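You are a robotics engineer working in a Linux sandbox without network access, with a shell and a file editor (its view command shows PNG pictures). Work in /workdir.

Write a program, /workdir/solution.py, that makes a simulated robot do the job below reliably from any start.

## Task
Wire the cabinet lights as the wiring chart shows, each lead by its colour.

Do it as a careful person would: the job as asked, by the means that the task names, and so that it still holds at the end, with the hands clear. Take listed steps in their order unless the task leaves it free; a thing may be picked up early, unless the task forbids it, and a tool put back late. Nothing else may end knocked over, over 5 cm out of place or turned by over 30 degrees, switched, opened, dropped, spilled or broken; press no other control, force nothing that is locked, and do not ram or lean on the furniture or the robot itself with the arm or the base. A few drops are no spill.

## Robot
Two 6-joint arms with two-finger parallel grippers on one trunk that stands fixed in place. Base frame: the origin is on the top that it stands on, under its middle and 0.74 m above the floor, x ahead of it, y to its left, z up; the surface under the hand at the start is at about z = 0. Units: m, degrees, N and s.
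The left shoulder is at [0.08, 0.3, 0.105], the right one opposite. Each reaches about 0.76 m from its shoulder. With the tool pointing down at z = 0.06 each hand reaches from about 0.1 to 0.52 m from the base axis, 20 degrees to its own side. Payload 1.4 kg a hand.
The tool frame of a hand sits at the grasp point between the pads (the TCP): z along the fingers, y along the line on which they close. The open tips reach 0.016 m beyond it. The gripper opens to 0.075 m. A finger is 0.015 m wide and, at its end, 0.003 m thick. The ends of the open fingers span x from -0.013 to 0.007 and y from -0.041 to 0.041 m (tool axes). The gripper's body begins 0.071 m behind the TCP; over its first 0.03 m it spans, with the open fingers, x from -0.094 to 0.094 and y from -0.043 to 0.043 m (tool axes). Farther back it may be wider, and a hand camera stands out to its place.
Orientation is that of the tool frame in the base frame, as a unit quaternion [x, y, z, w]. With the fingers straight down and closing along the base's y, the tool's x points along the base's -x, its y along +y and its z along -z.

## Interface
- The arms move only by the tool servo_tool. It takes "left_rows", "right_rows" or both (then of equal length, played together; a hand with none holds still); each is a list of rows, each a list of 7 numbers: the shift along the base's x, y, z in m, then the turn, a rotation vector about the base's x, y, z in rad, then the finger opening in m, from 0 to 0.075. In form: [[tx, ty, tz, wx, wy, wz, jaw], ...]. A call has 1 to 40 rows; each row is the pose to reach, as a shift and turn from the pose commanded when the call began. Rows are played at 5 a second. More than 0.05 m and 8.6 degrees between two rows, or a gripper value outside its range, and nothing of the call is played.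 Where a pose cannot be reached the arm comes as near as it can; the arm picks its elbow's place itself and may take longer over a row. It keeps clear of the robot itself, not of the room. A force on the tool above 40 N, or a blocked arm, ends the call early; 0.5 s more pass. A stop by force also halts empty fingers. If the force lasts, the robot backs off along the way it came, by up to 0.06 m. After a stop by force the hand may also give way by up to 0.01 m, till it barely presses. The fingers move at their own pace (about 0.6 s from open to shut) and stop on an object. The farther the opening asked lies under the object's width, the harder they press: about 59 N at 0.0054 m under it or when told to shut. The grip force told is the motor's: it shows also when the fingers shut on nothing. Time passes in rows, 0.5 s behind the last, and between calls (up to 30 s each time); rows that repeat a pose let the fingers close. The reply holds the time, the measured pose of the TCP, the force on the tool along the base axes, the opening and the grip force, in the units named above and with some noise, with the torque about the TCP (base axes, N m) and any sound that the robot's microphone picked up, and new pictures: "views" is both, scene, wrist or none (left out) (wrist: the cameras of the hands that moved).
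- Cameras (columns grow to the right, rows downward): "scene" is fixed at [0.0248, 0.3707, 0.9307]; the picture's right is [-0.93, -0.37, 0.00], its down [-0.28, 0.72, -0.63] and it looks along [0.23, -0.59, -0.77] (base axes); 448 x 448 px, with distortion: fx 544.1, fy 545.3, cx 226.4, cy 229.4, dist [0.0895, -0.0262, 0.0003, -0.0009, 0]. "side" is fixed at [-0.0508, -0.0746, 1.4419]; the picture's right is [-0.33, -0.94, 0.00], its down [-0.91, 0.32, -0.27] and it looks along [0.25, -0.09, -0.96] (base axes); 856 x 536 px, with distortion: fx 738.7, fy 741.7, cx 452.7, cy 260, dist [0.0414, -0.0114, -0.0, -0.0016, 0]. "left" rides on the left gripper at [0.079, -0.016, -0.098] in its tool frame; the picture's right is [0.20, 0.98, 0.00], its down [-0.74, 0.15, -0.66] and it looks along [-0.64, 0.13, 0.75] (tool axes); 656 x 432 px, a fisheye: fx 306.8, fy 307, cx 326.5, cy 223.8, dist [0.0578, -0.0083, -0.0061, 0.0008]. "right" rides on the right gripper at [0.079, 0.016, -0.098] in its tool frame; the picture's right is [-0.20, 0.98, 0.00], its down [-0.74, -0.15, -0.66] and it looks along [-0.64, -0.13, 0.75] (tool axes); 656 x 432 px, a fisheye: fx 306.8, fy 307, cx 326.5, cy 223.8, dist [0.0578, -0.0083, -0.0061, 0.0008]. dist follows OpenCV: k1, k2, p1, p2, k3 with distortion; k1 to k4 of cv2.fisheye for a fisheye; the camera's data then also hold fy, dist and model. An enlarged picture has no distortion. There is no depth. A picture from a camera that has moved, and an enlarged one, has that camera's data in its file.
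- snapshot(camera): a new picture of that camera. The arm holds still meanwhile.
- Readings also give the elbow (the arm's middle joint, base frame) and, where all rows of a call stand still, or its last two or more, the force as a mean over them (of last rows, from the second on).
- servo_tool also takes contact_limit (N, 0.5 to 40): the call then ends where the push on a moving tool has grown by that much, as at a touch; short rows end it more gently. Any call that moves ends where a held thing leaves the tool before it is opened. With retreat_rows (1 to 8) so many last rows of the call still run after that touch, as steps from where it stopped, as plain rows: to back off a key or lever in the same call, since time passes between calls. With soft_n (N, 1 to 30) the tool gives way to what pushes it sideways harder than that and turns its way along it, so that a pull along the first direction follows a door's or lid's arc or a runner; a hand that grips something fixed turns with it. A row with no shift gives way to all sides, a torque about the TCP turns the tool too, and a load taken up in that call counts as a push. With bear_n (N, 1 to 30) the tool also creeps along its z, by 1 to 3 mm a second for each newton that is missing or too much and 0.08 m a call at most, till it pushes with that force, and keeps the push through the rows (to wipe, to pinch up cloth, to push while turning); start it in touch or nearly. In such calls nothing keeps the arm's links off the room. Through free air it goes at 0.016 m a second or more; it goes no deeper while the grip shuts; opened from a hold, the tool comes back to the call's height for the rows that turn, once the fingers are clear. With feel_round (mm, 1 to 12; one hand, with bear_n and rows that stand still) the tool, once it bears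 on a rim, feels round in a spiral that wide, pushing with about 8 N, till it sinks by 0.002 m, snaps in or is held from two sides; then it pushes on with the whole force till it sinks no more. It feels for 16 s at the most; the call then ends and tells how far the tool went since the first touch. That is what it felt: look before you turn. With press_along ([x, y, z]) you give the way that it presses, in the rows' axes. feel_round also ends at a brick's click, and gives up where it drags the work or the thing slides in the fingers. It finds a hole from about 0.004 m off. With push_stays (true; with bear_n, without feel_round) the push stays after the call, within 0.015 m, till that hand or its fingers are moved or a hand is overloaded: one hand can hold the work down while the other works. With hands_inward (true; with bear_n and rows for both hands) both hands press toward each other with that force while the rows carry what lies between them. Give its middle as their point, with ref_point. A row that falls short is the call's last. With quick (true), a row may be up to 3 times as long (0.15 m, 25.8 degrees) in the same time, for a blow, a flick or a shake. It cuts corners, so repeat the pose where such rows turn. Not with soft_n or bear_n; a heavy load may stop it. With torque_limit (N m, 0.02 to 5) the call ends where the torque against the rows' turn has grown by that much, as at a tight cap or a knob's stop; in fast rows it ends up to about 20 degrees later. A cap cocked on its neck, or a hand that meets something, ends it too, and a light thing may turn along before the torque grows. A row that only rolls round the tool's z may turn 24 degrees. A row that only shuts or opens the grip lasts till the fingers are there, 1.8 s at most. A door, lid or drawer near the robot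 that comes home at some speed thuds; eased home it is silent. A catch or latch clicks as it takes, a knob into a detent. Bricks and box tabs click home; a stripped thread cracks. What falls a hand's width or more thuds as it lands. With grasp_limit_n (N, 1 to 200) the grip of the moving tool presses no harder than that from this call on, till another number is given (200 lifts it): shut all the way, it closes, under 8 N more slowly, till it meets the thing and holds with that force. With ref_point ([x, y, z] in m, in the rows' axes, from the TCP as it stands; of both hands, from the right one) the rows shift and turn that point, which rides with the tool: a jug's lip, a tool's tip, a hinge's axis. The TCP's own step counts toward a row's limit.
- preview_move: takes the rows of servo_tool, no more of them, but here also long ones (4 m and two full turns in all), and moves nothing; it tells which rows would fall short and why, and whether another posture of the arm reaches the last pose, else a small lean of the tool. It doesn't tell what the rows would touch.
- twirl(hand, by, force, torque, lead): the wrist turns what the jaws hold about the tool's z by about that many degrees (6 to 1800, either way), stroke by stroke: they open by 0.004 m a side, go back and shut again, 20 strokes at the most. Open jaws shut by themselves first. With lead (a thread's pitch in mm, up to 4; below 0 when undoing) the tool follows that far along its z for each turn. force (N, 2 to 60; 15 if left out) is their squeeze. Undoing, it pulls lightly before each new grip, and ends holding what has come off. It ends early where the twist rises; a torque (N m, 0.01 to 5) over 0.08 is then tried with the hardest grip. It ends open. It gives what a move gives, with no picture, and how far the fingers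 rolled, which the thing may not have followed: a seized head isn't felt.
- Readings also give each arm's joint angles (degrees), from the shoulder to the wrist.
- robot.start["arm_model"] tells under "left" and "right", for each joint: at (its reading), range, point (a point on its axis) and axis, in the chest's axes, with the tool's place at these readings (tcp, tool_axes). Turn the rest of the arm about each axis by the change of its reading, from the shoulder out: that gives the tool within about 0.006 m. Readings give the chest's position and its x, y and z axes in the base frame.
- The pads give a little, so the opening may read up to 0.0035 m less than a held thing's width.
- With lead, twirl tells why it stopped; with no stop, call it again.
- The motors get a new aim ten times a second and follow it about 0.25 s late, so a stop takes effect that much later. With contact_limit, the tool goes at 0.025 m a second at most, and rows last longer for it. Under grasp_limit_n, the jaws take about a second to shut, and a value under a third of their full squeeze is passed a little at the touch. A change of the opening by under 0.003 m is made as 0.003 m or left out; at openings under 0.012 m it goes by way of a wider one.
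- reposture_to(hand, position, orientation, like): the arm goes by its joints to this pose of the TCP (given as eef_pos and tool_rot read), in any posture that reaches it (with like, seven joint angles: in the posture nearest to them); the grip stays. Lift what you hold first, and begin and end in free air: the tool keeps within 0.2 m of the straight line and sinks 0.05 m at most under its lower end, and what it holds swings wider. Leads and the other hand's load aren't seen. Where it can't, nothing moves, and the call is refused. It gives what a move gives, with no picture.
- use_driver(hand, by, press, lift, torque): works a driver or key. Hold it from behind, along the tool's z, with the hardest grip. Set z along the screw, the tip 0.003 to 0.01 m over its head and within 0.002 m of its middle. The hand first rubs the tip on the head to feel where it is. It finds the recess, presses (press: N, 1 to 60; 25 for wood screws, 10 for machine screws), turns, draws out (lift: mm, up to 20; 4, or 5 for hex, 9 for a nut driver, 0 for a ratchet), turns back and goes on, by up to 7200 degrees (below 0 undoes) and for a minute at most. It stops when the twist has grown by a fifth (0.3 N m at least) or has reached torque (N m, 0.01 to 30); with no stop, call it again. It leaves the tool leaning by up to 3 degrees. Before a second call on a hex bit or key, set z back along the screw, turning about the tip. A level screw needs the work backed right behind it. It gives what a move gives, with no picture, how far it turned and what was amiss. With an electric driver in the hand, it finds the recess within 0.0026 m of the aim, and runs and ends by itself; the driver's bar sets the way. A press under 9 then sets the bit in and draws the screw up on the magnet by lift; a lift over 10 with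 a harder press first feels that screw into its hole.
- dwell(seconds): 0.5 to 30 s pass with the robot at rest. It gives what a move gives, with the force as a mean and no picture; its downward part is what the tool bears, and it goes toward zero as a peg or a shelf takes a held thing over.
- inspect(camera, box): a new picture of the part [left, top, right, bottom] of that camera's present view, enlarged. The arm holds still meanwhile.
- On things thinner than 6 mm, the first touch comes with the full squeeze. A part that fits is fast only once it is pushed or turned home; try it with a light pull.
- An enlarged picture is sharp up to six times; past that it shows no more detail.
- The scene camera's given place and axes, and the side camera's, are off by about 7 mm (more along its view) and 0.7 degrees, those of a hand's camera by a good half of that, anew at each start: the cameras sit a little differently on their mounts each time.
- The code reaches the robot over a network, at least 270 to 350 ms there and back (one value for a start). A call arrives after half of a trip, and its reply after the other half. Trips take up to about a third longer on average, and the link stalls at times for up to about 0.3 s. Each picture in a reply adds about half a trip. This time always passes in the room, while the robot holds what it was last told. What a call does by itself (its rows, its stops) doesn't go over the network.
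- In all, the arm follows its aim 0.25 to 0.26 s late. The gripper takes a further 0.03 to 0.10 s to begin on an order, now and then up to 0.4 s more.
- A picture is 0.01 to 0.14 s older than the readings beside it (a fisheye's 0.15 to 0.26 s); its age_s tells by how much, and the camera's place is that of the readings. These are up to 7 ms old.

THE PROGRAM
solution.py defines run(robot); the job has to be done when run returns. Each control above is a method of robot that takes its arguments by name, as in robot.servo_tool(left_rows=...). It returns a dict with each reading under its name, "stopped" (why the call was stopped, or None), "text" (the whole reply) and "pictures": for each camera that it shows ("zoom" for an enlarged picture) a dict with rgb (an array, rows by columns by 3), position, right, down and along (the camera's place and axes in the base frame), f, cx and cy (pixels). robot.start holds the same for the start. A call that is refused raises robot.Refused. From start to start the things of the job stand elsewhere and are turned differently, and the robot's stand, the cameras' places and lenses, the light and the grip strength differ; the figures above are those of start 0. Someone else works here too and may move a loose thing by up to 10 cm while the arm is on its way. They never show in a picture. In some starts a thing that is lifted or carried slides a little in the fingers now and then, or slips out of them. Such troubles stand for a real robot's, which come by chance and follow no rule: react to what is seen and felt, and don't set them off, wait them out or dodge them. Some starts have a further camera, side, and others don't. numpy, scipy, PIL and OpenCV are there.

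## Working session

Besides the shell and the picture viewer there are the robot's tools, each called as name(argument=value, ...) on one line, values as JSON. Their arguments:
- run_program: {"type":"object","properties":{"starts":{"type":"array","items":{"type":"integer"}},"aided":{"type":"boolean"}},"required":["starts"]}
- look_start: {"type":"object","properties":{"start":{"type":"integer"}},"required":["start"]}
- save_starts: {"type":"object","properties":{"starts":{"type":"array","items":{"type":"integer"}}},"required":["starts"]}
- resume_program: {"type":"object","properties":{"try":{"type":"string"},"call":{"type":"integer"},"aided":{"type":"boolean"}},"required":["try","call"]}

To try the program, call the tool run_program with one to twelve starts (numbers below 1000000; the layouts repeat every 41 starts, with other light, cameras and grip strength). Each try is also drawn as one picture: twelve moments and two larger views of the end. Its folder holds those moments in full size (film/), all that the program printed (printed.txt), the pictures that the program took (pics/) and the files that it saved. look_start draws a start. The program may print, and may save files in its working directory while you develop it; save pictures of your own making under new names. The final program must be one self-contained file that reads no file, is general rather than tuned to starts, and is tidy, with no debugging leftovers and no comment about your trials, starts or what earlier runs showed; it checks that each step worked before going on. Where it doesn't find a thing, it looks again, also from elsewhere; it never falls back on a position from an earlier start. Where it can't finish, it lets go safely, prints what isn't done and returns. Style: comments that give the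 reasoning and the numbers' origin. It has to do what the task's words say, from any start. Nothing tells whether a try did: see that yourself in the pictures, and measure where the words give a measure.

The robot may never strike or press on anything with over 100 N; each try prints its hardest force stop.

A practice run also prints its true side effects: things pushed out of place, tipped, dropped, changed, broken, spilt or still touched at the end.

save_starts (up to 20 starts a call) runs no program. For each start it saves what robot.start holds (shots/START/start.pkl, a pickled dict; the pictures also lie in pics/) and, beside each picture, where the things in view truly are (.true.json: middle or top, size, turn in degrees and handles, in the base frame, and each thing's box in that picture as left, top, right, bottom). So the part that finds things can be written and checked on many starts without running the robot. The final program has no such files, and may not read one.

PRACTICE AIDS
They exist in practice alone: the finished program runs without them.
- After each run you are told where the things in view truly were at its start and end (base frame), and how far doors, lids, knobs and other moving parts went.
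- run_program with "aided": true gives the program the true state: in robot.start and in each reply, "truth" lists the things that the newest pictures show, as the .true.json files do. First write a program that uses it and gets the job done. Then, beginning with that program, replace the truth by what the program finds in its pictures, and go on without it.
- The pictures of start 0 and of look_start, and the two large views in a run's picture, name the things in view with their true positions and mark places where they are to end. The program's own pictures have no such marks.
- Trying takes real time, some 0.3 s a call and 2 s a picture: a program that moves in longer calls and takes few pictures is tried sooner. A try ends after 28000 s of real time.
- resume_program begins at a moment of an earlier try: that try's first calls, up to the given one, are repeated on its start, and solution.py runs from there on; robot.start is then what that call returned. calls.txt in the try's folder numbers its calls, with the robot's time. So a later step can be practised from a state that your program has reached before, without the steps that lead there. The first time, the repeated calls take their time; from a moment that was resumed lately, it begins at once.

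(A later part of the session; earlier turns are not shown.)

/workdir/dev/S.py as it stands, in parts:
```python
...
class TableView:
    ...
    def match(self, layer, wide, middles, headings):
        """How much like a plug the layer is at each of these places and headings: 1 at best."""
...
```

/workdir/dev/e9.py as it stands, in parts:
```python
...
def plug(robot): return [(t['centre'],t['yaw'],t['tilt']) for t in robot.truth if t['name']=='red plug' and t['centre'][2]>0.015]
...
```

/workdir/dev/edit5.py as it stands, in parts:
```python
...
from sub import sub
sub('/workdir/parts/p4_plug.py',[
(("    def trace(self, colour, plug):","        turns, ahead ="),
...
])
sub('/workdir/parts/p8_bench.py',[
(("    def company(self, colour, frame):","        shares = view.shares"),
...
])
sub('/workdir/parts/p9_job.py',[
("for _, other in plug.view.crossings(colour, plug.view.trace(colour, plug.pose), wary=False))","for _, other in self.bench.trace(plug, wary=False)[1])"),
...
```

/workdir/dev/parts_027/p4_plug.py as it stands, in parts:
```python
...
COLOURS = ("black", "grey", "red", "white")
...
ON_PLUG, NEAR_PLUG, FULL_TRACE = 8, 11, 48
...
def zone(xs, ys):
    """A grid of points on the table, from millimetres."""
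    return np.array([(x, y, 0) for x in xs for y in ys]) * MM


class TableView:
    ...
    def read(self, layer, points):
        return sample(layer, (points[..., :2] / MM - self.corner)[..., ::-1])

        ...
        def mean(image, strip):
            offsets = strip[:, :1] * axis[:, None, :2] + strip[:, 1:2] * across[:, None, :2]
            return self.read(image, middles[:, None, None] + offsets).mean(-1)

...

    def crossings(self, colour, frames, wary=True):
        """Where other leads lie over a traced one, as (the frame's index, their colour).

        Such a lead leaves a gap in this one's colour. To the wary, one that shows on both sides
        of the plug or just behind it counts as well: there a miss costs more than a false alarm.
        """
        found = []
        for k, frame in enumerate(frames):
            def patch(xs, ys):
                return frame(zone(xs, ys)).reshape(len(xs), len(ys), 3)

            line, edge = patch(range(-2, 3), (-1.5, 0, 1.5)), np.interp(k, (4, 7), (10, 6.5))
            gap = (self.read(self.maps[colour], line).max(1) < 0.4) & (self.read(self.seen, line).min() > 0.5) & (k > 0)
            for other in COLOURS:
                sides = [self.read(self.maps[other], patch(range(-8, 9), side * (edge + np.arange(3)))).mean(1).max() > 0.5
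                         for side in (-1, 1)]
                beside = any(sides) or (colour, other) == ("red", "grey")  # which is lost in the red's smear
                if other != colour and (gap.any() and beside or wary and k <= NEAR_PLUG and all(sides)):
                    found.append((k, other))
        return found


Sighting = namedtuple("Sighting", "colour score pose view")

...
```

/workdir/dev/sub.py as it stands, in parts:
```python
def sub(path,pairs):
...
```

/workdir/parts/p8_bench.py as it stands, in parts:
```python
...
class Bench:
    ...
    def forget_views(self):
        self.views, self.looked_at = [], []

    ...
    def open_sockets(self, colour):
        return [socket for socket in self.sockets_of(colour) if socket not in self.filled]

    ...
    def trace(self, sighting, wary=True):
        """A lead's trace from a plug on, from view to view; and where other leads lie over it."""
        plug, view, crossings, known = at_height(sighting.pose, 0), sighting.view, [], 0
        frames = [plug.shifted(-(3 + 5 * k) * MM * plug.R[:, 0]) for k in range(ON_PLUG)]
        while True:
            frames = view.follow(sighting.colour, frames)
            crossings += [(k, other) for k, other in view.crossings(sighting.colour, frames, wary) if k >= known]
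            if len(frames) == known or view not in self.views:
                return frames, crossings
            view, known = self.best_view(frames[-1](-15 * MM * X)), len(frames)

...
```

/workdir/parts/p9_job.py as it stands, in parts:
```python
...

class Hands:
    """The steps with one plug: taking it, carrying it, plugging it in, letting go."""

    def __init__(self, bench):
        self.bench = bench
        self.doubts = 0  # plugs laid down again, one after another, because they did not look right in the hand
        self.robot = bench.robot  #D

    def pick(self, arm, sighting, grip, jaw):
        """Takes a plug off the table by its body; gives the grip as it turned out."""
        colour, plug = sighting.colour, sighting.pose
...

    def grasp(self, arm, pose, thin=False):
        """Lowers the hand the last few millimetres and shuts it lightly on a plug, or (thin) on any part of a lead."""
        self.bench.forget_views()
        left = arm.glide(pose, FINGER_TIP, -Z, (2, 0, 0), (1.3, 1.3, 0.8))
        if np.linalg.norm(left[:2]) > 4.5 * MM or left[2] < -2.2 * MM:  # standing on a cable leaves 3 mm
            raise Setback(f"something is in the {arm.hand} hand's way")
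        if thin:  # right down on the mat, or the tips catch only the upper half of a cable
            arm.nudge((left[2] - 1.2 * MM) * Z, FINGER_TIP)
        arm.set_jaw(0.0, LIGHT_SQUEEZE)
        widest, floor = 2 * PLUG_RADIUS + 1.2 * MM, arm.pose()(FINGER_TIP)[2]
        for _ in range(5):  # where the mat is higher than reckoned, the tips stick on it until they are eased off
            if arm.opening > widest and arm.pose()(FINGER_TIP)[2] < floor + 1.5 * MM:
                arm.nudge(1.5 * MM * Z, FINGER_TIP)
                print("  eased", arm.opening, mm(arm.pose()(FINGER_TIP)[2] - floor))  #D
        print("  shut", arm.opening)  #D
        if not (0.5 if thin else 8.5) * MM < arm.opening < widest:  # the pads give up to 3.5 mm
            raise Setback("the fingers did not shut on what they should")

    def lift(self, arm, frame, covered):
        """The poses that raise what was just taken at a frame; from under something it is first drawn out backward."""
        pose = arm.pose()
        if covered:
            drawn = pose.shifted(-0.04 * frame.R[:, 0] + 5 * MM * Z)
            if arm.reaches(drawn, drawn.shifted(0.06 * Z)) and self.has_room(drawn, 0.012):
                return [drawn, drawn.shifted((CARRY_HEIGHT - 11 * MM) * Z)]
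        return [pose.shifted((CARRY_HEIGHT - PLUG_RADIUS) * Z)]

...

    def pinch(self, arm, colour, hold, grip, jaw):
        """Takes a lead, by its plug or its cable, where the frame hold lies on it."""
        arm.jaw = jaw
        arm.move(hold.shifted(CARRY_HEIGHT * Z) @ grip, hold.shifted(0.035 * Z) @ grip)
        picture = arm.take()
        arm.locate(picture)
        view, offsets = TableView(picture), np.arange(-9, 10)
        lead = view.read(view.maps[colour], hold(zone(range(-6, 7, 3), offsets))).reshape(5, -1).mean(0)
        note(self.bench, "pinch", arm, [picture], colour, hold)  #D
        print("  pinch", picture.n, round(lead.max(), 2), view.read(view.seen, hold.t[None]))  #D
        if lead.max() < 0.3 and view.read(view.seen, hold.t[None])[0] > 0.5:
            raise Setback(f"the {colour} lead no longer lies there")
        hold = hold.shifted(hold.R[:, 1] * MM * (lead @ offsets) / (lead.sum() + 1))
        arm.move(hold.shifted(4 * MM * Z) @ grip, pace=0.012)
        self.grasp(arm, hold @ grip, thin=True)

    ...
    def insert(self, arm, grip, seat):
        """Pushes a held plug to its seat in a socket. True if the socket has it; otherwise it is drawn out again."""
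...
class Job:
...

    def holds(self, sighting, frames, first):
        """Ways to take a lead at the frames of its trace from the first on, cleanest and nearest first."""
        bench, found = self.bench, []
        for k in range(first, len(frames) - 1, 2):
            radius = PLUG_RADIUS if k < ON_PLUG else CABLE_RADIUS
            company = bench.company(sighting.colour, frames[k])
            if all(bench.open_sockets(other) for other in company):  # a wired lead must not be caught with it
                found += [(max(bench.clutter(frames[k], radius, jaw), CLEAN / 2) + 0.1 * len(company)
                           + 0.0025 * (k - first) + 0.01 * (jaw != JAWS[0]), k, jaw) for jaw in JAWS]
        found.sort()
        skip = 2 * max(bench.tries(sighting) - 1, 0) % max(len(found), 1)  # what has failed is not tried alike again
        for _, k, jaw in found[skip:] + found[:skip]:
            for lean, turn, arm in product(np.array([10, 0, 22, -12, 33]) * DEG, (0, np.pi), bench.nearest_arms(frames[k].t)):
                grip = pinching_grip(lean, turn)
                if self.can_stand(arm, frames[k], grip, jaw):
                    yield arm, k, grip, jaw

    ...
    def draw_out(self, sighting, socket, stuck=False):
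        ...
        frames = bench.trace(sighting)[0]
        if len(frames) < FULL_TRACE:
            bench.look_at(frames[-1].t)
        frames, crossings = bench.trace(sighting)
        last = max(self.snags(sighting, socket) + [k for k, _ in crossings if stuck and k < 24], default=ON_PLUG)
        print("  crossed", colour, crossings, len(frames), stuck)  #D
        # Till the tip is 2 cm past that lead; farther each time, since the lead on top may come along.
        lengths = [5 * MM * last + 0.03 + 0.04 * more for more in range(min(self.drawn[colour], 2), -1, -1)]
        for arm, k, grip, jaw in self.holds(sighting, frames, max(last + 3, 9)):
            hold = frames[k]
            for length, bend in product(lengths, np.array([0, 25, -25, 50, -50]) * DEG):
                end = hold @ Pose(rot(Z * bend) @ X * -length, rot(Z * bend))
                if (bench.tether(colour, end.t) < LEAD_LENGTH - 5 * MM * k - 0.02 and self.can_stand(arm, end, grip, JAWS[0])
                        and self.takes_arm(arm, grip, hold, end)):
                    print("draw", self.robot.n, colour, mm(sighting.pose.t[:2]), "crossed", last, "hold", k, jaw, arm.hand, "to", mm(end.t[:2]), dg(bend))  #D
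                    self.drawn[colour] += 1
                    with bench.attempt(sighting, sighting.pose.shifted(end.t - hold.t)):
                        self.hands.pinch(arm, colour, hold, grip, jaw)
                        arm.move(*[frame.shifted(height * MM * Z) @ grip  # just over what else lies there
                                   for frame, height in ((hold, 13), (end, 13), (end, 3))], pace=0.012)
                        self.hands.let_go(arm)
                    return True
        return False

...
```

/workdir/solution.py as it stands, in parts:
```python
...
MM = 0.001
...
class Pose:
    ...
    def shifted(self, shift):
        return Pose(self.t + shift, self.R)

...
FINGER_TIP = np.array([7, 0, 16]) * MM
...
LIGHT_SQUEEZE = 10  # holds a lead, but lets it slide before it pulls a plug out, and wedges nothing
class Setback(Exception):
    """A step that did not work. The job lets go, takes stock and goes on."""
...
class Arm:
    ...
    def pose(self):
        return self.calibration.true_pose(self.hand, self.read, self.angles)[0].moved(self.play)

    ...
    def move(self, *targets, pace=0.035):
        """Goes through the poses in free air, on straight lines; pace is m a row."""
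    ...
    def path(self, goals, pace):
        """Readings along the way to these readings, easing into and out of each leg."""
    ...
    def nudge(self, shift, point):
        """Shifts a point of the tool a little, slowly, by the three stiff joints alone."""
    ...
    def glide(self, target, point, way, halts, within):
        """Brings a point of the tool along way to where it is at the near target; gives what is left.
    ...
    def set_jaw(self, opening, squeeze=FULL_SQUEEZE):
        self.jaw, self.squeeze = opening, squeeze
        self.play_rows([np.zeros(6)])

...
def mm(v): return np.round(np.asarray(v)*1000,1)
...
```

```bash
cd /workdir && cp -r parts dev/parts_029 && cat dev/sub.py && cat dev/build.sh && cat dev/full.py && cat parts/p6*.py parts/p7*.py
```

```text
def sub(path,pairs):
    s=open(path).read()
    for a,b in pairs:
        if isinstance(a,tuple):
            i=s.index(a[0]); j=s.index(a[1],i) if a[1] else len(s); s=s[:i]+b+s[j:]
        else:
            assert s.count(a)==1,(path,a,s.count(a)); s=s.replace(a,b)
    open(path,'w').write(s)
#!/bin/bash
cd /workdir; cat parts/p*.py > dev/S.py; cat dev/S.py dev/dbg.py "$@" > solution.py
NOTES=[]
def note(b,tag,arm,pictures,colour=None,*plugs):
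    p=pictures[0]; t=arm.pose()
    NOTES.append(dict(tag=tag,n=p.n,k=len(pictures),hand=arm.hand,cam=(p.pose.t,p.pose.R),tool=(t.t,t.R),opening=arm.opening,state=b.calibration.state.copy(),truth=b.robot.truth,colour=colour,plugs=[(q.t,q.R) for q in plugs],done=set(b.filled)))
def held_truth(b,socket):
    out=''
    for t in b.robot.truth or []:
        if t['name']==b.wiring[socket]+' plug':
            c=b.calibration.rail().inverse()(t['centre'])-socket_place(socket)
            if np.linalg.norm(c)<0.04 and c[2]>-0.015: out+='T(%.0f %.0f %.1f; %.0f %.0f)'%(*mm(c),t['yaw'],t['tilt'])
    return out
def run2(robot):
    job=Job(robot); job.STEPS=26
    try: job.run()
    finally:
        pickle.dump(NOTES,open('notes.pkl','wb')); sys_out.write(f'done {len(job.bench.filled)} calls {robot.n} setbacks {sum(job.setbacks.values())}\n')
import sys; sys_out=sys.stdout


# ---------------------------------------------------------------------------
# Moving and looking
# ---------------------------------------------------------------------------

WIDE_OPEN = 0.075
FULL_SQUEEZE = 200  # N, which lifts the limit
LIGHT_SQUEEZE = 10  # holds a lead, but lets it slide before it pulls a plug out, and wedges nothing


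class Setback(Exception):
    """A step that did not work. The job lets go, takes stock and goes on."""


def joint_turns(jacobian, step):
    """The joint turns that make a small step of the tool."""
    weight = np.array([1, 1, 1, 0.2, 0.2, 0.2])
    jacobian = weight[:, None] * jacobian
    return np.linalg.solve(jacobian.T @ jacobian + 1e-6 * np.eye(6), jacobian.T @ (weight * step))


class Arm:
    """One arm. Poses given to it and by it are true ones in the rail's frame."""

    # Each joint is a spring with friction. The stiffness (N m/rad) is the read torque over the
    # joint's lag; the slack is a little less than the lag that it keeps at the end of a free move.
    STIFFNESS = np.array([240, 240, 240, 20, 10, 10])
    SLACK = np.array([0.05, 0.23, 0.2, 0.5, 0.42, 0.47]) * DEG
    DEAD = np.array([0.05, 0.36, 0.08]) * DEG  # what the stiff joints lose of a small step when they turn back

    def __init__(self, robot, calibration, hand, sounds):
        self.robot, self.calibration, self.hand = robot, calibration, hand
        self.sounds = sounds  # counts of what has been heard, kept for both arms together
        self.chain = calibration.chains[hand]
        self.note(robot.start)
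        self.aim = self.read  # the pose last commanded, from which rows count
        self.jaw, self.squeeze = WIDE_OPEN, FULL_SQUEEZE
        self.play = np.zeros(6)  # what the last look showed beyond the calibration

    def call(self, control, **arguments):
        try:
            reply = getattr(self.robot, control)(**arguments)
        except self.robot.Refused as refusal:
            raise Setback(f"the robot refused a step: {refusal}") from refusal
        self.sounds.update({word: str(reply.get("heard")).count(word) for word in ("snap", "pop")})
        extra = [l for l in reply["text"].split("\n") if not l.startswith(("time", "left_", "right_", "left j", "right j", "chest", "stops so"))]  #D
        if extra and (control == "servo_tool" or reply.get("heard")): print("  text", self.robot.n, " | ".join(extra)[:200])  #D
        return reply

    def note(self, reply):
        self.read = read_pose(reply, self.hand)
        self.angles = np.array(reply[self.hand + "_joint angles"])[Chain.JOINTS] * DEG
        self.opening = reply[self.hand + "_grip_width"]
        self.force = np.linalg.norm(reply[self.hand + "_wrist_force"])

    def pose(self):
        return self.calibration.true_pose(self.hand, self.read, self.angles)[0].moved(self.play)

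    def shoulder(self):
        return self.calibration.rail().inverse()(self.chain.points[0])

    def reaches(self, *targets, spare=4 * DEG):
        """Whether the poses are in reach, with every joint that far from its stops."""
        angles = None
        for target in targets:
            _, angles, reached = self.calibration.reading_for(self.hand, target, angles)
            if not reached or min((angles - self.chain.low).min(), (self.chain.high - angles).min()) < spare:
                return False
        return True

    def can_pass(self, *targets):
        """Whether the robot would go through these poses: it also knows where it is in its own way."""
        if not self.reaches(*targets, spare=2 * DEG):
            return False
        goals = [self.calibration.reading_for(self.hand, target)[0] for target in targets]
        rows = [[*map(float, self.aim.step_to(goal)), self.jaw] for goal in goals]
        text = self.call("preview_move", **{self.hand + "_rows": rows})["text"]
        if "every row is in reach" not in text: print("  preview", self.robot.n, text[:160].replace("\n", " "))  #D
        return "every row is in reach" in text

    def play_rows(self, steps):
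        """Plays steps (shift and turn from the commanded pose, base frame) as rows. False if one fell short."""
        reply = self.call("servo_tool", grasp_limit_n=self.squeeze,
                          **{self.hand + "_rows": [[*map(float, step), self.jaw] for step in steps]})
        self.note(reply)
        short = "out of reach" in reply["text"]
        self.aim = self.read if reply["stopped"] or short else self.aim.moved(steps[-1])
        if reply["stopped"]:
            raise Setback(f"the {self.hand} arm was {reply['stopped']}")
        return not short

    def lag(self):
        """How far each joint is behind its command."""
        return joint_turns(self.chain.forward(self.angles)[2], self.read.step_to(self.aim))

    def mend_aim(self, lag):
        """The commanded pose is never told, and counting steps drifts; but in free air it is within the slack."""
        self.aim = self.read.moved(self.chain.forward(self.angles)[2] @ np.clip(lag, -self.SLACK, self.SLACK))

    def move(self, *targets, pace=0.035):
        """Goes through the poses in free air, on straight lines; pace is m a row."""
        goals, angles = [], self.angles
        for target in targets:
            goal, angles, _ = self.calibration.reading_for(self.hand, target, angles)
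            goals.append(goal)
        self.play = np.zeros(6)
        for _ in range(3):
            poses = self.path(goals, pace)
            while poses:
                steps = [self.aim.step_to(pose) for pose in poses[:40]]
                far = [i for i, step in enumerate(steps) if np.linalg.norm(step[3:]) > 2.5]  # no half turn in one call
                steps = steps[:far[0]] if far else steps
                poses = poses[len(steps):] if self.play_rows(steps) else []
            goals, miss = goals[-1:], self.read.step_to(goals[-1])
            there = np.linalg.norm(miss[:3]) < 7 * MM and np.linalg.norm(miss[3:]) < 3 * DEG  # twice the slack
            if not there: print("  missed", self.robot.n, mm(miss[:3]), dg(miss[3:]), self.force)  #D
            if not there and self.force > 8:  # more than friction: a lead has caught, and must not be pulled
                self.play_rows(np.outer(np.linspace(0.1, 1, 10), self.aim.step_to(self.read)))
                break
            self.mend_aim(self.lag())
            if there:
                return
        raise Setback(f"the {self.hand} arm did not get there")

    def path(self, goals, pace):
        """Readings along the way to these readings, easing into and out of each leg."""
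        poses, last, angles = [], self.aim, self.angles
        for goal in goals:
            # The heading turns the way that the wrist allows: never past the robot's own shoulder.
            before, after = self.facing(last), self.facing(goal)
            tilt = rotvec(rot(Z * (before - after)) @ goal.R @ last.R.T)
            turn = abs(after - before) + np.linalg.norm(tilt)
            rows = int(np.ceil(1.25 * max(np.linalg.norm(goal.t - last.t) / pace, turn / (6 * DEG)) + 0.5))
            for share in np.arange(1, rows + 1) / rows:
                share -= 0.25 * np.sin(2 * np.pi * share) / (2 * np.pi)
                R = rot(Z * (after - before) * share) @ rot(tilt * share) @ last.R
                pose = Pose(last.t + share * (goal.t - last.t), R)
                angles, reached = self.chain.solve(pose, angles, spare=1.5 * DEG)
                poses.append(pose if reached else Pose(pose.t, self.chain.forward(angles)[0].R))  # leans as it must
            last = goal
        return poses + [last] * 2  # rows at rest, so that a picture taken next is not of the way there

    def facing(self, read):
        """A reading's heading, within half a turn of the way from the shoulder to it."""
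        outward = np.arctan2(*(read.t - self.chain.points[0])[1::-1])
        return outward + wrap(heading_of(read) - outward)

    def guide(self, target, push=np.zeros(3), point=np.zeros(3), rows=2):
        """Goes to a near pose while pushing (N) with a point of the tool.

        Each joint is told to go past its goal by its slack and by what it will yield under the
        push: 14 degrees at the wrist for 20 N. Pushing by a plain shift would instead bend the
        wrist back and tilt the hand.
        """
        rail = self.calibration.rail().R
        tool, _, jacobian = self.chain.forward(self.angles)
        load = jacobian.T @ np.r_[rail @ push, np.cross(tool.R @ point, rail @ push)]
        turns = joint_turns(jacobian, (self.pose().step_to(target).reshape(2, 3) @ rail.T).ravel())
        turns += np.clip(3 * turns, -self.SLACK, self.SLACK) + load / self.STIFFNESS
        end = self.aim.step_to(self.read.moved(tool.step_to(self.chain.forward(self.angles + turns)[0])))
        rows = int(max(rows, np.linalg.norm(end[:3]) / 0.01, np.linalg.norm(end[3:]) / 0.07))
        self.play_rows([end * min(row / rows, 1) for row in range(1, rows + 3)])

    def nudge(self, shift, point):
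        """Shifts a point of the tool a little, slowly, by the three stiff joints alone."""
        tool, _, jacobian = self.chain.forward(self.angles)
        motion = jacobian[:3, :3] + np.cross(jacobian[3:, :3].T, tool.R @ point).T
        turns = np.r_[np.linalg.solve(motion, self.calibration.rail().R @ shift), 0, 0, 0]
        before, lag = self.read, self.lag()
        turns[:3] += np.clip(3 * turns[:3], -self.DEAD, self.DEAD) * (turns[:3] * lag[:3] < 0)
        step = jacobian @ turns
        rows = 1 + int(np.linalg.norm(shift) / (1.5 * MM))
        self.play_rows([step * min(row / rows, 1) for row in range(1, rows + 3)])
        # A joint that has turned stands at the far end of its slack.
        turned = joint_turns(jacobian, before.step_to(self.read)) * (turns != 0)
        self.mend_aim(np.where(np.abs(turned) > 0.12 * DEG, np.sign(turned), self.lag()))

    def glide(self, target, point, way, halts, within):
        """Brings a point of the tool along way to where it is at the near target; gives what is left.

        A joint that turns back has to cross its slack blindly. So the point only ever goes on, from
        halt to halt (mm short of the target), and what is amiss to the sides is mended on the way.
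        Each step scatters by some 0.7 mm, so what counts as near (mm) grows with the steps taken.
        """
        for steps, halt in enumerate(halts):
            left = target(point) - self.pose()(point)
            print("  glide", self.robot.n, mm(left))  #D
            if np.all(np.abs(left) < (np.array(within) + 0.08 * steps) * MM):
                return left
            self.nudge(left - way * min(halt * MM, left @ way - 0.2 * MM), point)
        print("  glide end", self.robot.n, mm(target(point) - self.pose()(point)))  #D
        return target(point) - self.pose()(point)

    def set_jaw(self, opening, squeeze=FULL_SQUEEZE):
        self.jaw, self.squeeze = opening, squeeze
        self.play_rows([np.zeros(6)])

    def take(self, about=None, size=None):
        """A new picture: the whole view, or size pixels of it round a point in the tool's frame, enlarged."""
        if about is None:
            picture = Picture(self.call("snapshot", camera=self.hand)["pictures"][self.hand])
        else:
            wide = Picture(self.robot.start["pictures"][self.hand])
            wide.pose = self.calibration.mount(self.hand)
            limit = np.array(wide.rgb.shape[1::-1]) - size / 2
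            middle = np.clip(wide.project(about), size / 2, limit)
            box = [int(round(v)) for v in (*(middle - size / 2), *(middle + size / 2))]
            picture = Picture(self.call("inspect", camera=self.hand, box=box)["pictures"]["zoom"])
        self.read = picture.pose @ self.calibration.mounts[self.hand].inverse()
        picture.n = self.robot.n  #D
        return picture

    def sight(self, pictures, play):
        """Places pictures from this pose by the rail in them. Gives what the calibration can learn from, or None."""
        calibration = self.calibration
        tool, effect = calibration.true_pose(self.hand, self.read, self.angles)
        camera = tool @ calibration.mount(self.hand)
        part = calibration.part[self.hand].start + 12
        margin = 0.015 + 12 * np.sqrt(calibration.spread[part + 1, part + 1])  # wider while the mount is unsure
        for picture in pictures:
            picture.pose = camera
            blank_out_hand(picture, tool, self.opening, margin)
        prior = effect @ calibration.spread @ effect.T + np.diag(play ** 2)
        step, posterior, agreement = fit_outline(RAIL, pictures, camera, tool.t, prior)
        # True fits agree with 0.65 to 0.95 of the outline; fits on the wrong edges stay under 0.45.
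        seen = agreement > 0.5 and step @ np.linalg.solve(prior, step) < 60
        if not seen: print("  UNSEEN", self.robot.n, self.hand, round(agreement, 2), round(step @ np.linalg.solve(prior, step), 1))  #D
        for picture in pictures:
            picture.pose = camera.moved(step, tool.t) if seen else camera
        return (effect, prior, step, posterior) if seen else None

    def locate(self, *pictures):
        """Places pictures from this pose by the rail in them, and learns from it. True if the rail was seen."""
        lesson = self.sight(pictures, self.calibration.PLAY)
        self.play = np.zeros(6)
        if lesson:
            self.calibration.learn(*lesson)
            self.play = self.pose().step_to(pictures[0].pose @ self.calibration.mount(self.hand).inverse())
        return bool(lesson)

    def pose_under_load(self):
        """The true pose, from a picture: under a push the links bend by 0.3 mm a newton, which no reading shows."""
        picture = self.take()
        if not self.sight([picture], np.array([3 * MM, 1.5 * MM, 1.5 * MM] + [0.7 * DEG] * 3)):
            raise Setback("the rail is not to be seen")
        return picture.pose @ self.calibration.mount(self.hand).inverse()


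# ---------------------------------------------------------------------------
# Grips
# ---------------------------------------------------------------------------

JAWS = 0.028, 0.021  # 8 mm clear on each side of a plug, or 4.5 mm where there is less room
CARRY_HEIGHT = 0.07  # of a plug; the units and the plugs in them end at 0.045
# A leaning hand reaches farther and keeps its broad fingers off the units; an upright one sees the plug better.
LEANS = np.array([22, 30, 16, 36]) * DEG
FINGER_WIDTH, FINGER_SLOPE, GRIP_DEPTH = 13 * MM, 42 * DEG, 5 * MM  # the tips end 1 mm above the mat
CAMERA_PLACE = np.array([0.079, 0, -0.098])
GRIPPER_BODY = np.array([(x, y, z) for x in (-94, 94) for y in (-43, 43) for z in (-71, -101)]) * MM


def plugging_grip(lean):
    """The tool in the plug's frame: as far forward as leaves the fingers 3.5 mm off the unit at the end."""
    rise = (UNIT_TOP - SOCKET_HEIGHT) * MM + GRIP_DEPTH - FINGER_WIDTH * np.sin(lean)
    corner = -3.5 * MM - FINGER_WIDTH * np.cos(lean) - rise * np.tan(FINGER_SLOPE - lean)
    R = tool_axes(0, lean)
    return Pose(corner * X - GRIP_DEPTH * Z - R @ FINGER_TIP, R)


def pinching_grip(lean, turn):
    """The tool in a frame on the table, facing along its x (turn 0) or against it, with the tips at the mat."""
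    R = tool_axes(turn, lean)
    middle = R @ (FINGER_TIP - FINGER_WIDTH / 2 * X)
    return Pose((0.5 * MM + FINGER_WIDTH / 2 * abs(np.sin(lean))) * Z - middle, R)


def centred(grip):
    """The grip that closing fingers make of this one: they push the plug to their middle and square it."""
    R = rot(Z * -np.arctan(np.tan(heading_of(grip)))) @ grip.R
    return Pose(grip(FINGER_TIP) * [1, 0, 1] - R @ FINGER_TIP, R)


def seated(socket, gap=0.0):
    """A plug's pose at a socket, this far out."""
    return Pose(socket_place(socket) - gap * X, np.eye(3))


def over_mat(socket, grip):
    """Where to hold a plug before its socket so that the hand's camera sees all of it against the mat."""
    sight = PLUG_TIP - grip(CAMERA_PLACE)
    return seated(socket, SOCKET_HEIGHT * MM * sight[0] / -sight[2] + 0.025)


def hand_points(opening):
    """Points all over the fingers and the gripper's body, in the tool's frame."""
    fingers = [(part + Y * opening / 2) * [1, side, 1] for part in FINGER_PARTS for side in (-1, 1)]
    return np.concatenate([filled(part, 9) for part in fingers + [GRIPPER_BODY]])


def on_rail(points, margin):
    """Whether any of the points is that near to the rail, which is taken as one block."""
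    x, y, z = points.T
    return np.any((x > -margin) & (np.abs(y) < BOARD_END * MM + margin) & (z < UNIT_TOP * MM + margin))


def under_plug(points, socket):
    """Whether any of the points is in or under a plug in this socket, or the stiff first inch of its cable."""
    x, y, z = (points - socket_place(socket)).T
    return np.any((x > -0.06) & (np.abs(y) < PLUG_RADIUS + 3 * MM) & (z < PLUG_RADIUS + 3 * MM))


PLUG_SHAPE = np.r_[PlugModel.BARREL[::8], PlugModel.BODY[::4], PlugModel.SLEEVE[::4]]
```

```bash
cd /workdir && cat dev/ev.sh && bash dev/ev.sh 029_start33 200 | head -90
```

```text
#!/bin/bash
# top-level events of a run
grep -E "^(plug in|aside|draw|press again|SETBACK|Trace|A push|Not done|All four)|pop|thud|UNSEEN|missed|hidden" runs/$1/out.txt | sed -E 's/ +/ /g; s/\.[0-9]*( |\])/\1/g; s/array//; s/the //g; s/; commanded.*//; s/stopped in row//; s/Setback: //' | cut -c1-${2:-110}
aside 37 black grey [-12 299] hold 2 0 left -0 to 0 [-37 225] -0 True
aside 54 black grey [-63 384] hold 2 0 left -0 to 0 [-187 284] -0 False
draw 71 grey [-92 107] crossed 11 hold 16 0 left to [-260 106] 0.0
aside 87 grey None [-176 108] hold 10 0 left -0 to 0 [-127 148] -0 False
aside 104 grey None [-130 156] hold 2 0 left -0 to 0 [-37 196] -0 False
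plug in 123 grey [-39 199] SPOT IN left 22 0 False
draw 160 grey [-133 79] crossed 10 hold 13 0 left to [-159 221] -25.0
draw 173 grey [-145 155] crossed 9 hold 12 0 left to [-209 321] 0.0
draw 192 black [-93 280] crossed 10 hold 15 0 left to [-190 157] 0.0
aside 205 grey None [-177 222] hold 10 0 left -0 to 0 [-97 282] -0 True
aside 218 red grey [-89 260] hold 2 0 left -0 to 0 [-196 252] 75 False
aside 245 grey None [-181 194 ] hold 8 0 left -0 to 0 [-97 174] -0 True
SETBACK 247 grey lead no longer lies there.
aside 260 grey None [-207 206] hold 2 0 left 180 to 11 [-106 173] -75 True
 missed 267 [20 10 -5] [ 3 -4 1] 18.475930287809597
SETBACK 268 left arm did not get there.
aside 294 grey None [-128 157] hold 8 0 left -0 to 0 [-37 257] -0 False
SETBACK 299 left arm was  8 (left hand): force on tool passed its limit at 40 N (readings are from after stop)
 missed 300 [-1 0 7 ] [0 0 0] 2.161018278497431
aside 322 grey None [-127 155] hold 8 0 left -0 to 0 [-37 255] -0 False
SETBACK 332 fingers did not shut on what they should.
aside 343 grey None [-120 207] hold 4 0 left -0 to 0 [-37 227] -0 True
 missed 346 [ 7 -1 -1] [-0 -1 0] 9.663332758422428
SETBACK 347 left arm did not get there.
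aside 357 grey None [-122 203] hold 2 0 left -0 to 0 [-37 223] -0 True
SETBACK 369 fingers did not shut on what they should.
 missed 371 [-7 2 2] [0 1 0] 2.5099800796022262
plug in 387 white [ -35 -252] DIMMER OUT right 22 0 False
plug in 423 white [-121 -235] LONG BAR IN right 22 0 False
aside 460 grey None [-124 198] hold 2 0 left -0 to 0 [-37 218] -0 True
 missed 463 [ 6 -1 -3] [-0 -1 0] 10.653637876331258
SETBACK 464 left arm did not get there.
draw 474 red [-171 129] crossed 7 hold 22 0 left to [-138 303] 0.0
draw 491 red [-153 189] crossed 6 hold 15 0 left to [-160 363] 25.0
draw 511 black [-88 366] crossed 11 hold 22 0 left to [-200 163] 0.0
draw 529 black [-157 263] crossed 11 hold 20 0 left to [-310 102] -25.0
draw 556 red [-190 245] crossed 10 hold 15 0 left to [-330 54] 0.0
aside 574 grey None [-207 149] hold 6 0 left -0 to 0 [-127 269] -0 True
SETBACK 583 fingers did not shut on what they should.
 missed 585 [-9 1 6] [-0 2 0] 2.039607805437114
Not done: DRIVER A, DRIVER B, DIMMER IN, LONG BAR LINK, SHORT BAR IN.
```

```bash
cd /workdir && cat > dev/edit6.py <<'EOF'
import sys; sys.path.insert(0,'dev')
from sub import sub
sub('parts/p4_plug.py',[
 (('    def crossings(self','Sighting = '),'''    def crossings(self, colour, frames, wary_of):
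        """Where other leads lie over a traced one, as (the frame's index, their colour).

        Such a lead leaves a gap in this one's colour. One to be wary of also counts where it shows
        on both sides of the plug or just behind it: there a miss costs more than a false alarm.
        """
        found = []
        for k, frame in enumerate(frames):
            def patch(xs, ys):
                return frame(zone(xs, ys)).reshape(len(xs), len(ys), 3)

            line, edge = patch(range(-2, 3), (-1.5, 0, 1.5)), np.interp(k, (4, 7), (10, 6.5))
            gap = k > 0 and self.read(self.maps[colour], line).max(1).min() < 0.4 and self.read(self.seen, line).min() > 0.5
            for other in (other for other in COLOURS if other != colour):
                sides = [self.read(self.maps[other], patch(range(-8, 9), side * (edge + np.arange(3)))).mean(1).max() > 0.5
                         for side in (-1, 1)]
                if colour == "grey":  # it fades beside any colour, so the other has to show in the gap itself
                    fills = any(sides) and self.read(self.maps[other], line).mean(1).max() > 0.6
                else:  # beside red, grey is lost in the smear
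                    fills = any(sides) or (colour, other) == ("red", "grey")
                if gap and fills or other in wary_of and k <= NEAR_PLUG and all(sides):
                    found.append((k, other))
        return found


''')])
sub('parts/p8_bench.py',[
 ('''        frames = [plug.shifted(-(3 + 5 * k)''','''        wired = [colour for colour in COLOURS if wary and not self.open_sockets(colour)]
        frames = [plug.shifted(-(3 + 5 * k)'''),
 ('view.crossings(sighting.colour, frames, wary)','view.crossings(sighting.colour, frames, wired)')])
sub('parts/p9_job.py',[
 ('''class Hands:
    """The steps with one plug: taking it, carrying it, plugging it in, letting go."""
''','''# What the opening reads with the fingers shut lightly on a plug's body, on one cable (two read 5 to 7 mm),
# or on the sleeve between them; the pads give up to 3.5 mm.
ON_BODY, ON_CABLE, ON_EITHER = np.array([(8.5, 13.2), (0.5, 4.2), (0.5, 13.2)]) * MM


class Hands:
    """The steps with one plug: taking it, carrying it, plugging it in, letting go."""
'''),
 (('    def grasp(self','    def lift(self'),'''    def grasp(self, arm, pose, widths=ON_BODY):
        """Lowers the hand the last few millimetres and shuts it lightly on a part of a lead."""
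        self.bench.forget_views()
        left = arm.glide(pose, FINGER_TIP, -Z, (2, 0, 0), (1.3, 1.3, 0.8))
        if np.linalg.norm(left[:2]) > 4.5 * MM or left[2] < -2.2 * MM:  # standing on a cable leaves 3 mm
            raise Setback(f"something is in the {arm.hand} hand's way")
        if widths is not ON_BODY:  # right down on the mat, or the tips catch only the upper half of a cable
            arm.nudge((left[2] - 1.2 * MM) * Z, FINGER_TIP)
        arm.set_jaw(0.0, LIGHT_SQUEEZE)
        floor = arm.pose()(FINGER_TIP)[2]
        for _ in range(5):  # where the mat is higher than reckoned, the tips stick on it until they are eased off
            if arm.opening > widths[1] and arm.pose()(FINGER_TIP)[2] < floor + 1.5 * MM:
                arm.nudge(1.5 * MM * Z, FINGER_TIP)
                print("  eased", arm.opening, mm(arm.pose()(FINGER_TIP)[2] - floor))  #D
        print("  shut", arm.opening)  #D
        if not widths[0] < arm.opening < widths[1]:
            raise Setback("the fingers did not shut on what they should")

'''),
 ('''    def pinch(self, arm, colour, hold, grip, jaw):
        """Takes a lead, by its plug or its cable, where the frame hold lies on it."""
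''','''    def pinch(self, arm, colour, frames, k, grip, jaw):
        """Takes a lead, by its plug or its cable, at a frame of its trace."""
        hold = frames[k]
'''),
 ('self.grasp(arm, hold @ grip, thin=True)','self.grasp(arm, hold @ grip, ON_CABLE if k > ON_PLUG + 1 else ON_EITHER)'),
 ('''                        self.hands.pinch(arm, colour, hold, grip, jaw)
                        arm.move(*[frame''','''                        self.hands.pinch(arm, colour, frames, k, grip, jaw)
                        arm.move(*[frame'''),
 ('''                    self.hands.pinch(arm, colour, hold, grip, jaw)
                    arm.move(*self''','''                    self.hands.pinch(arm, colour, frames, k, grip, jaw)
                    arm.move(*self'''),
 ('def holds(self, sighting, frames, first):','def holds(self, sighting, frames, first, alone=False):'),
 ('''            if all(bench.open_sockets(other) for other in company):  # a wired lead must not be caught with it
''','''            # A wired lead must never be caught with it; a loose one not where the two are to be parted.
            if all(bench.open_sockets(other) and not alone for other in company):
'''),
 ('self.holds(sighting, frames, max(last + 3, 9))','self.holds(sighting, frames, max(last + 3, 9), alone=not stuck)'),
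])
EOF
python dev/edit6.py && bash dev/build.sh dev/full.py && python -c "
import ast;ast.parse(open('/workdir/solution.py').read())" && cat dev/t51.py | head -60; grep -h -B6 "^  shut" runs/029_*/out.txt | grep -E "^(aside|draw|  shut)" | head -5
```

```text
# replay a run offline with the present code, until it asks for something else
import sys,io,contextlib,traceback
sys.path.insert(0,'/workdir'); import solution as S, numpy as np
class Stop(BaseException): pass
class Dead:
    class Refused(Exception): pass
class R(S.Replay):
    def __getattr__(s,name):
        def f(**k):
            s.n+=1
            if s.n>=len(s.old): raise Stop('end')
            n,kk,o=s.old[s.n]
            same=n==name and all(np.shape(k[a])==np.shape(kk.get(a)) and (np.allclose(k[a],kk[a],atol=2e-3) if not isinstance(k[a],str) else k[a]==kk[a]) for a in k)
            if not same: raise Stop(f'diverged at {s.n}: {name} vs {n}')
            s.truth=o.get('truth',s.truth); return o
        return f
for run in sys.argv[1:]:
    robot=R(Dead,run,100000); job=S.Job(robot); buf=io.StringIO()
    try:
        with contextlib.redirect_stdout(buf): job.run()
    except Stop as e: print(run,e)
    else: print(run,'same to the end')
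    lines=[l for l in buf.getvalue().split('\n') if l.startswith(('aside','draw','plug','SET','  costs','  crossed'))]
    print('\n'.join('    '+l[:170] for l in lines[-4:]))
aside 35 white red [-147.6 -228.3] hold 6 0.028 right -0.0 to 0 [-187.  -188.3] -0.0 False
  shut 0.0116
  shut 0.0116
  shut 0.0116
aside 134 black grey [-65.8 280.8] hold 2 0.028 left -0.0 to 0 [-187.   284.4] -0.0 False
```

```bash
cd /workdir && python - <<'EOF'
import glob,re
for f in sorted(glob.glob('runs/02[5-9]_*/out.txt')):
    k=None;out=[]
    for l in open(f):
        m=re.match(r'(aside|draw) .*hold (\d+)',l)
        if m: k=int(m.group(2))
        elif l.startswith(('plug in','press')): k=None
        elif l.startswith('  shut') and k is not None:
            out.append((k,round(float(l.split()[1])*1000,1))); k=None
    o=[x for x in out if x[0]>=6]
    if o: print(f.split('/')[1],o)
EOF
```

```text
025_start15 [(20, 3.0), (9, 2.9)]
025_start18 [(11, 3.0), (11, 3.0)]
025_start3 [(6, 4.7), (13, 3.1), (6, 11.5)]
025_start34 [(6, 11.6), (20, 2.7)]
025_start4 [(23, 3.0), (18, 1.4), (18, 0.9), (8, 5.3), (8, 8.5), (12, 3.0)]
025_start9 [(14, 1.4), (13, 1.6), (12, 3.0), (8, 5.6)]
026_start17 [(10, 0.0), (6, 7.0)]
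026_start19 [(11, 2.8), (8, 1.2)]
026_start2 [(6, 11.8)]
026_start4 [(9, 2.8), (9, 1.6)]
027_start19 [(20, 3.2), (12, 2.8)]
027_start20 [(10, 3.1)]
027_start21 [(43, 7.3), (20, 3.3)]
027_start22 [(12, 1.5)]
027_start26 [(15, 3.1), (15, 2.8)]
027_start28 [(20, 3.1), (14, 3.0), (14, 5.9), (22, 3.3), (12, 2.7), (9, 2.9), (16, 3.0)]
028_start19 [(12, 2.8)]
028_start20 [(17, 3.1), (6, 11.2), (6, 11.2), (11, 2.4)]
028_start22 [(10, 20.9), (8, 13.2), (10, 13.2), (12, 11.0)]
028_start28 [(9, 2.7), (6, 12.3), (6, 11.6)]
029_start20 [(6, 11.6)]
029_start22 [(12, 2.9)]
029_start30 [(16, 2.9), (9, 2.9)]
029_start33 [(16, 5.1), (10, 3.2), (13, 3.2), (12, 5.1), (15, 3.0), (10, 3.2), (8, 23.5), (22, 2.7), (15, 11.9), (22, 3.0), (20, 3.0), (15, 2.4), (6, 14.6)]
```

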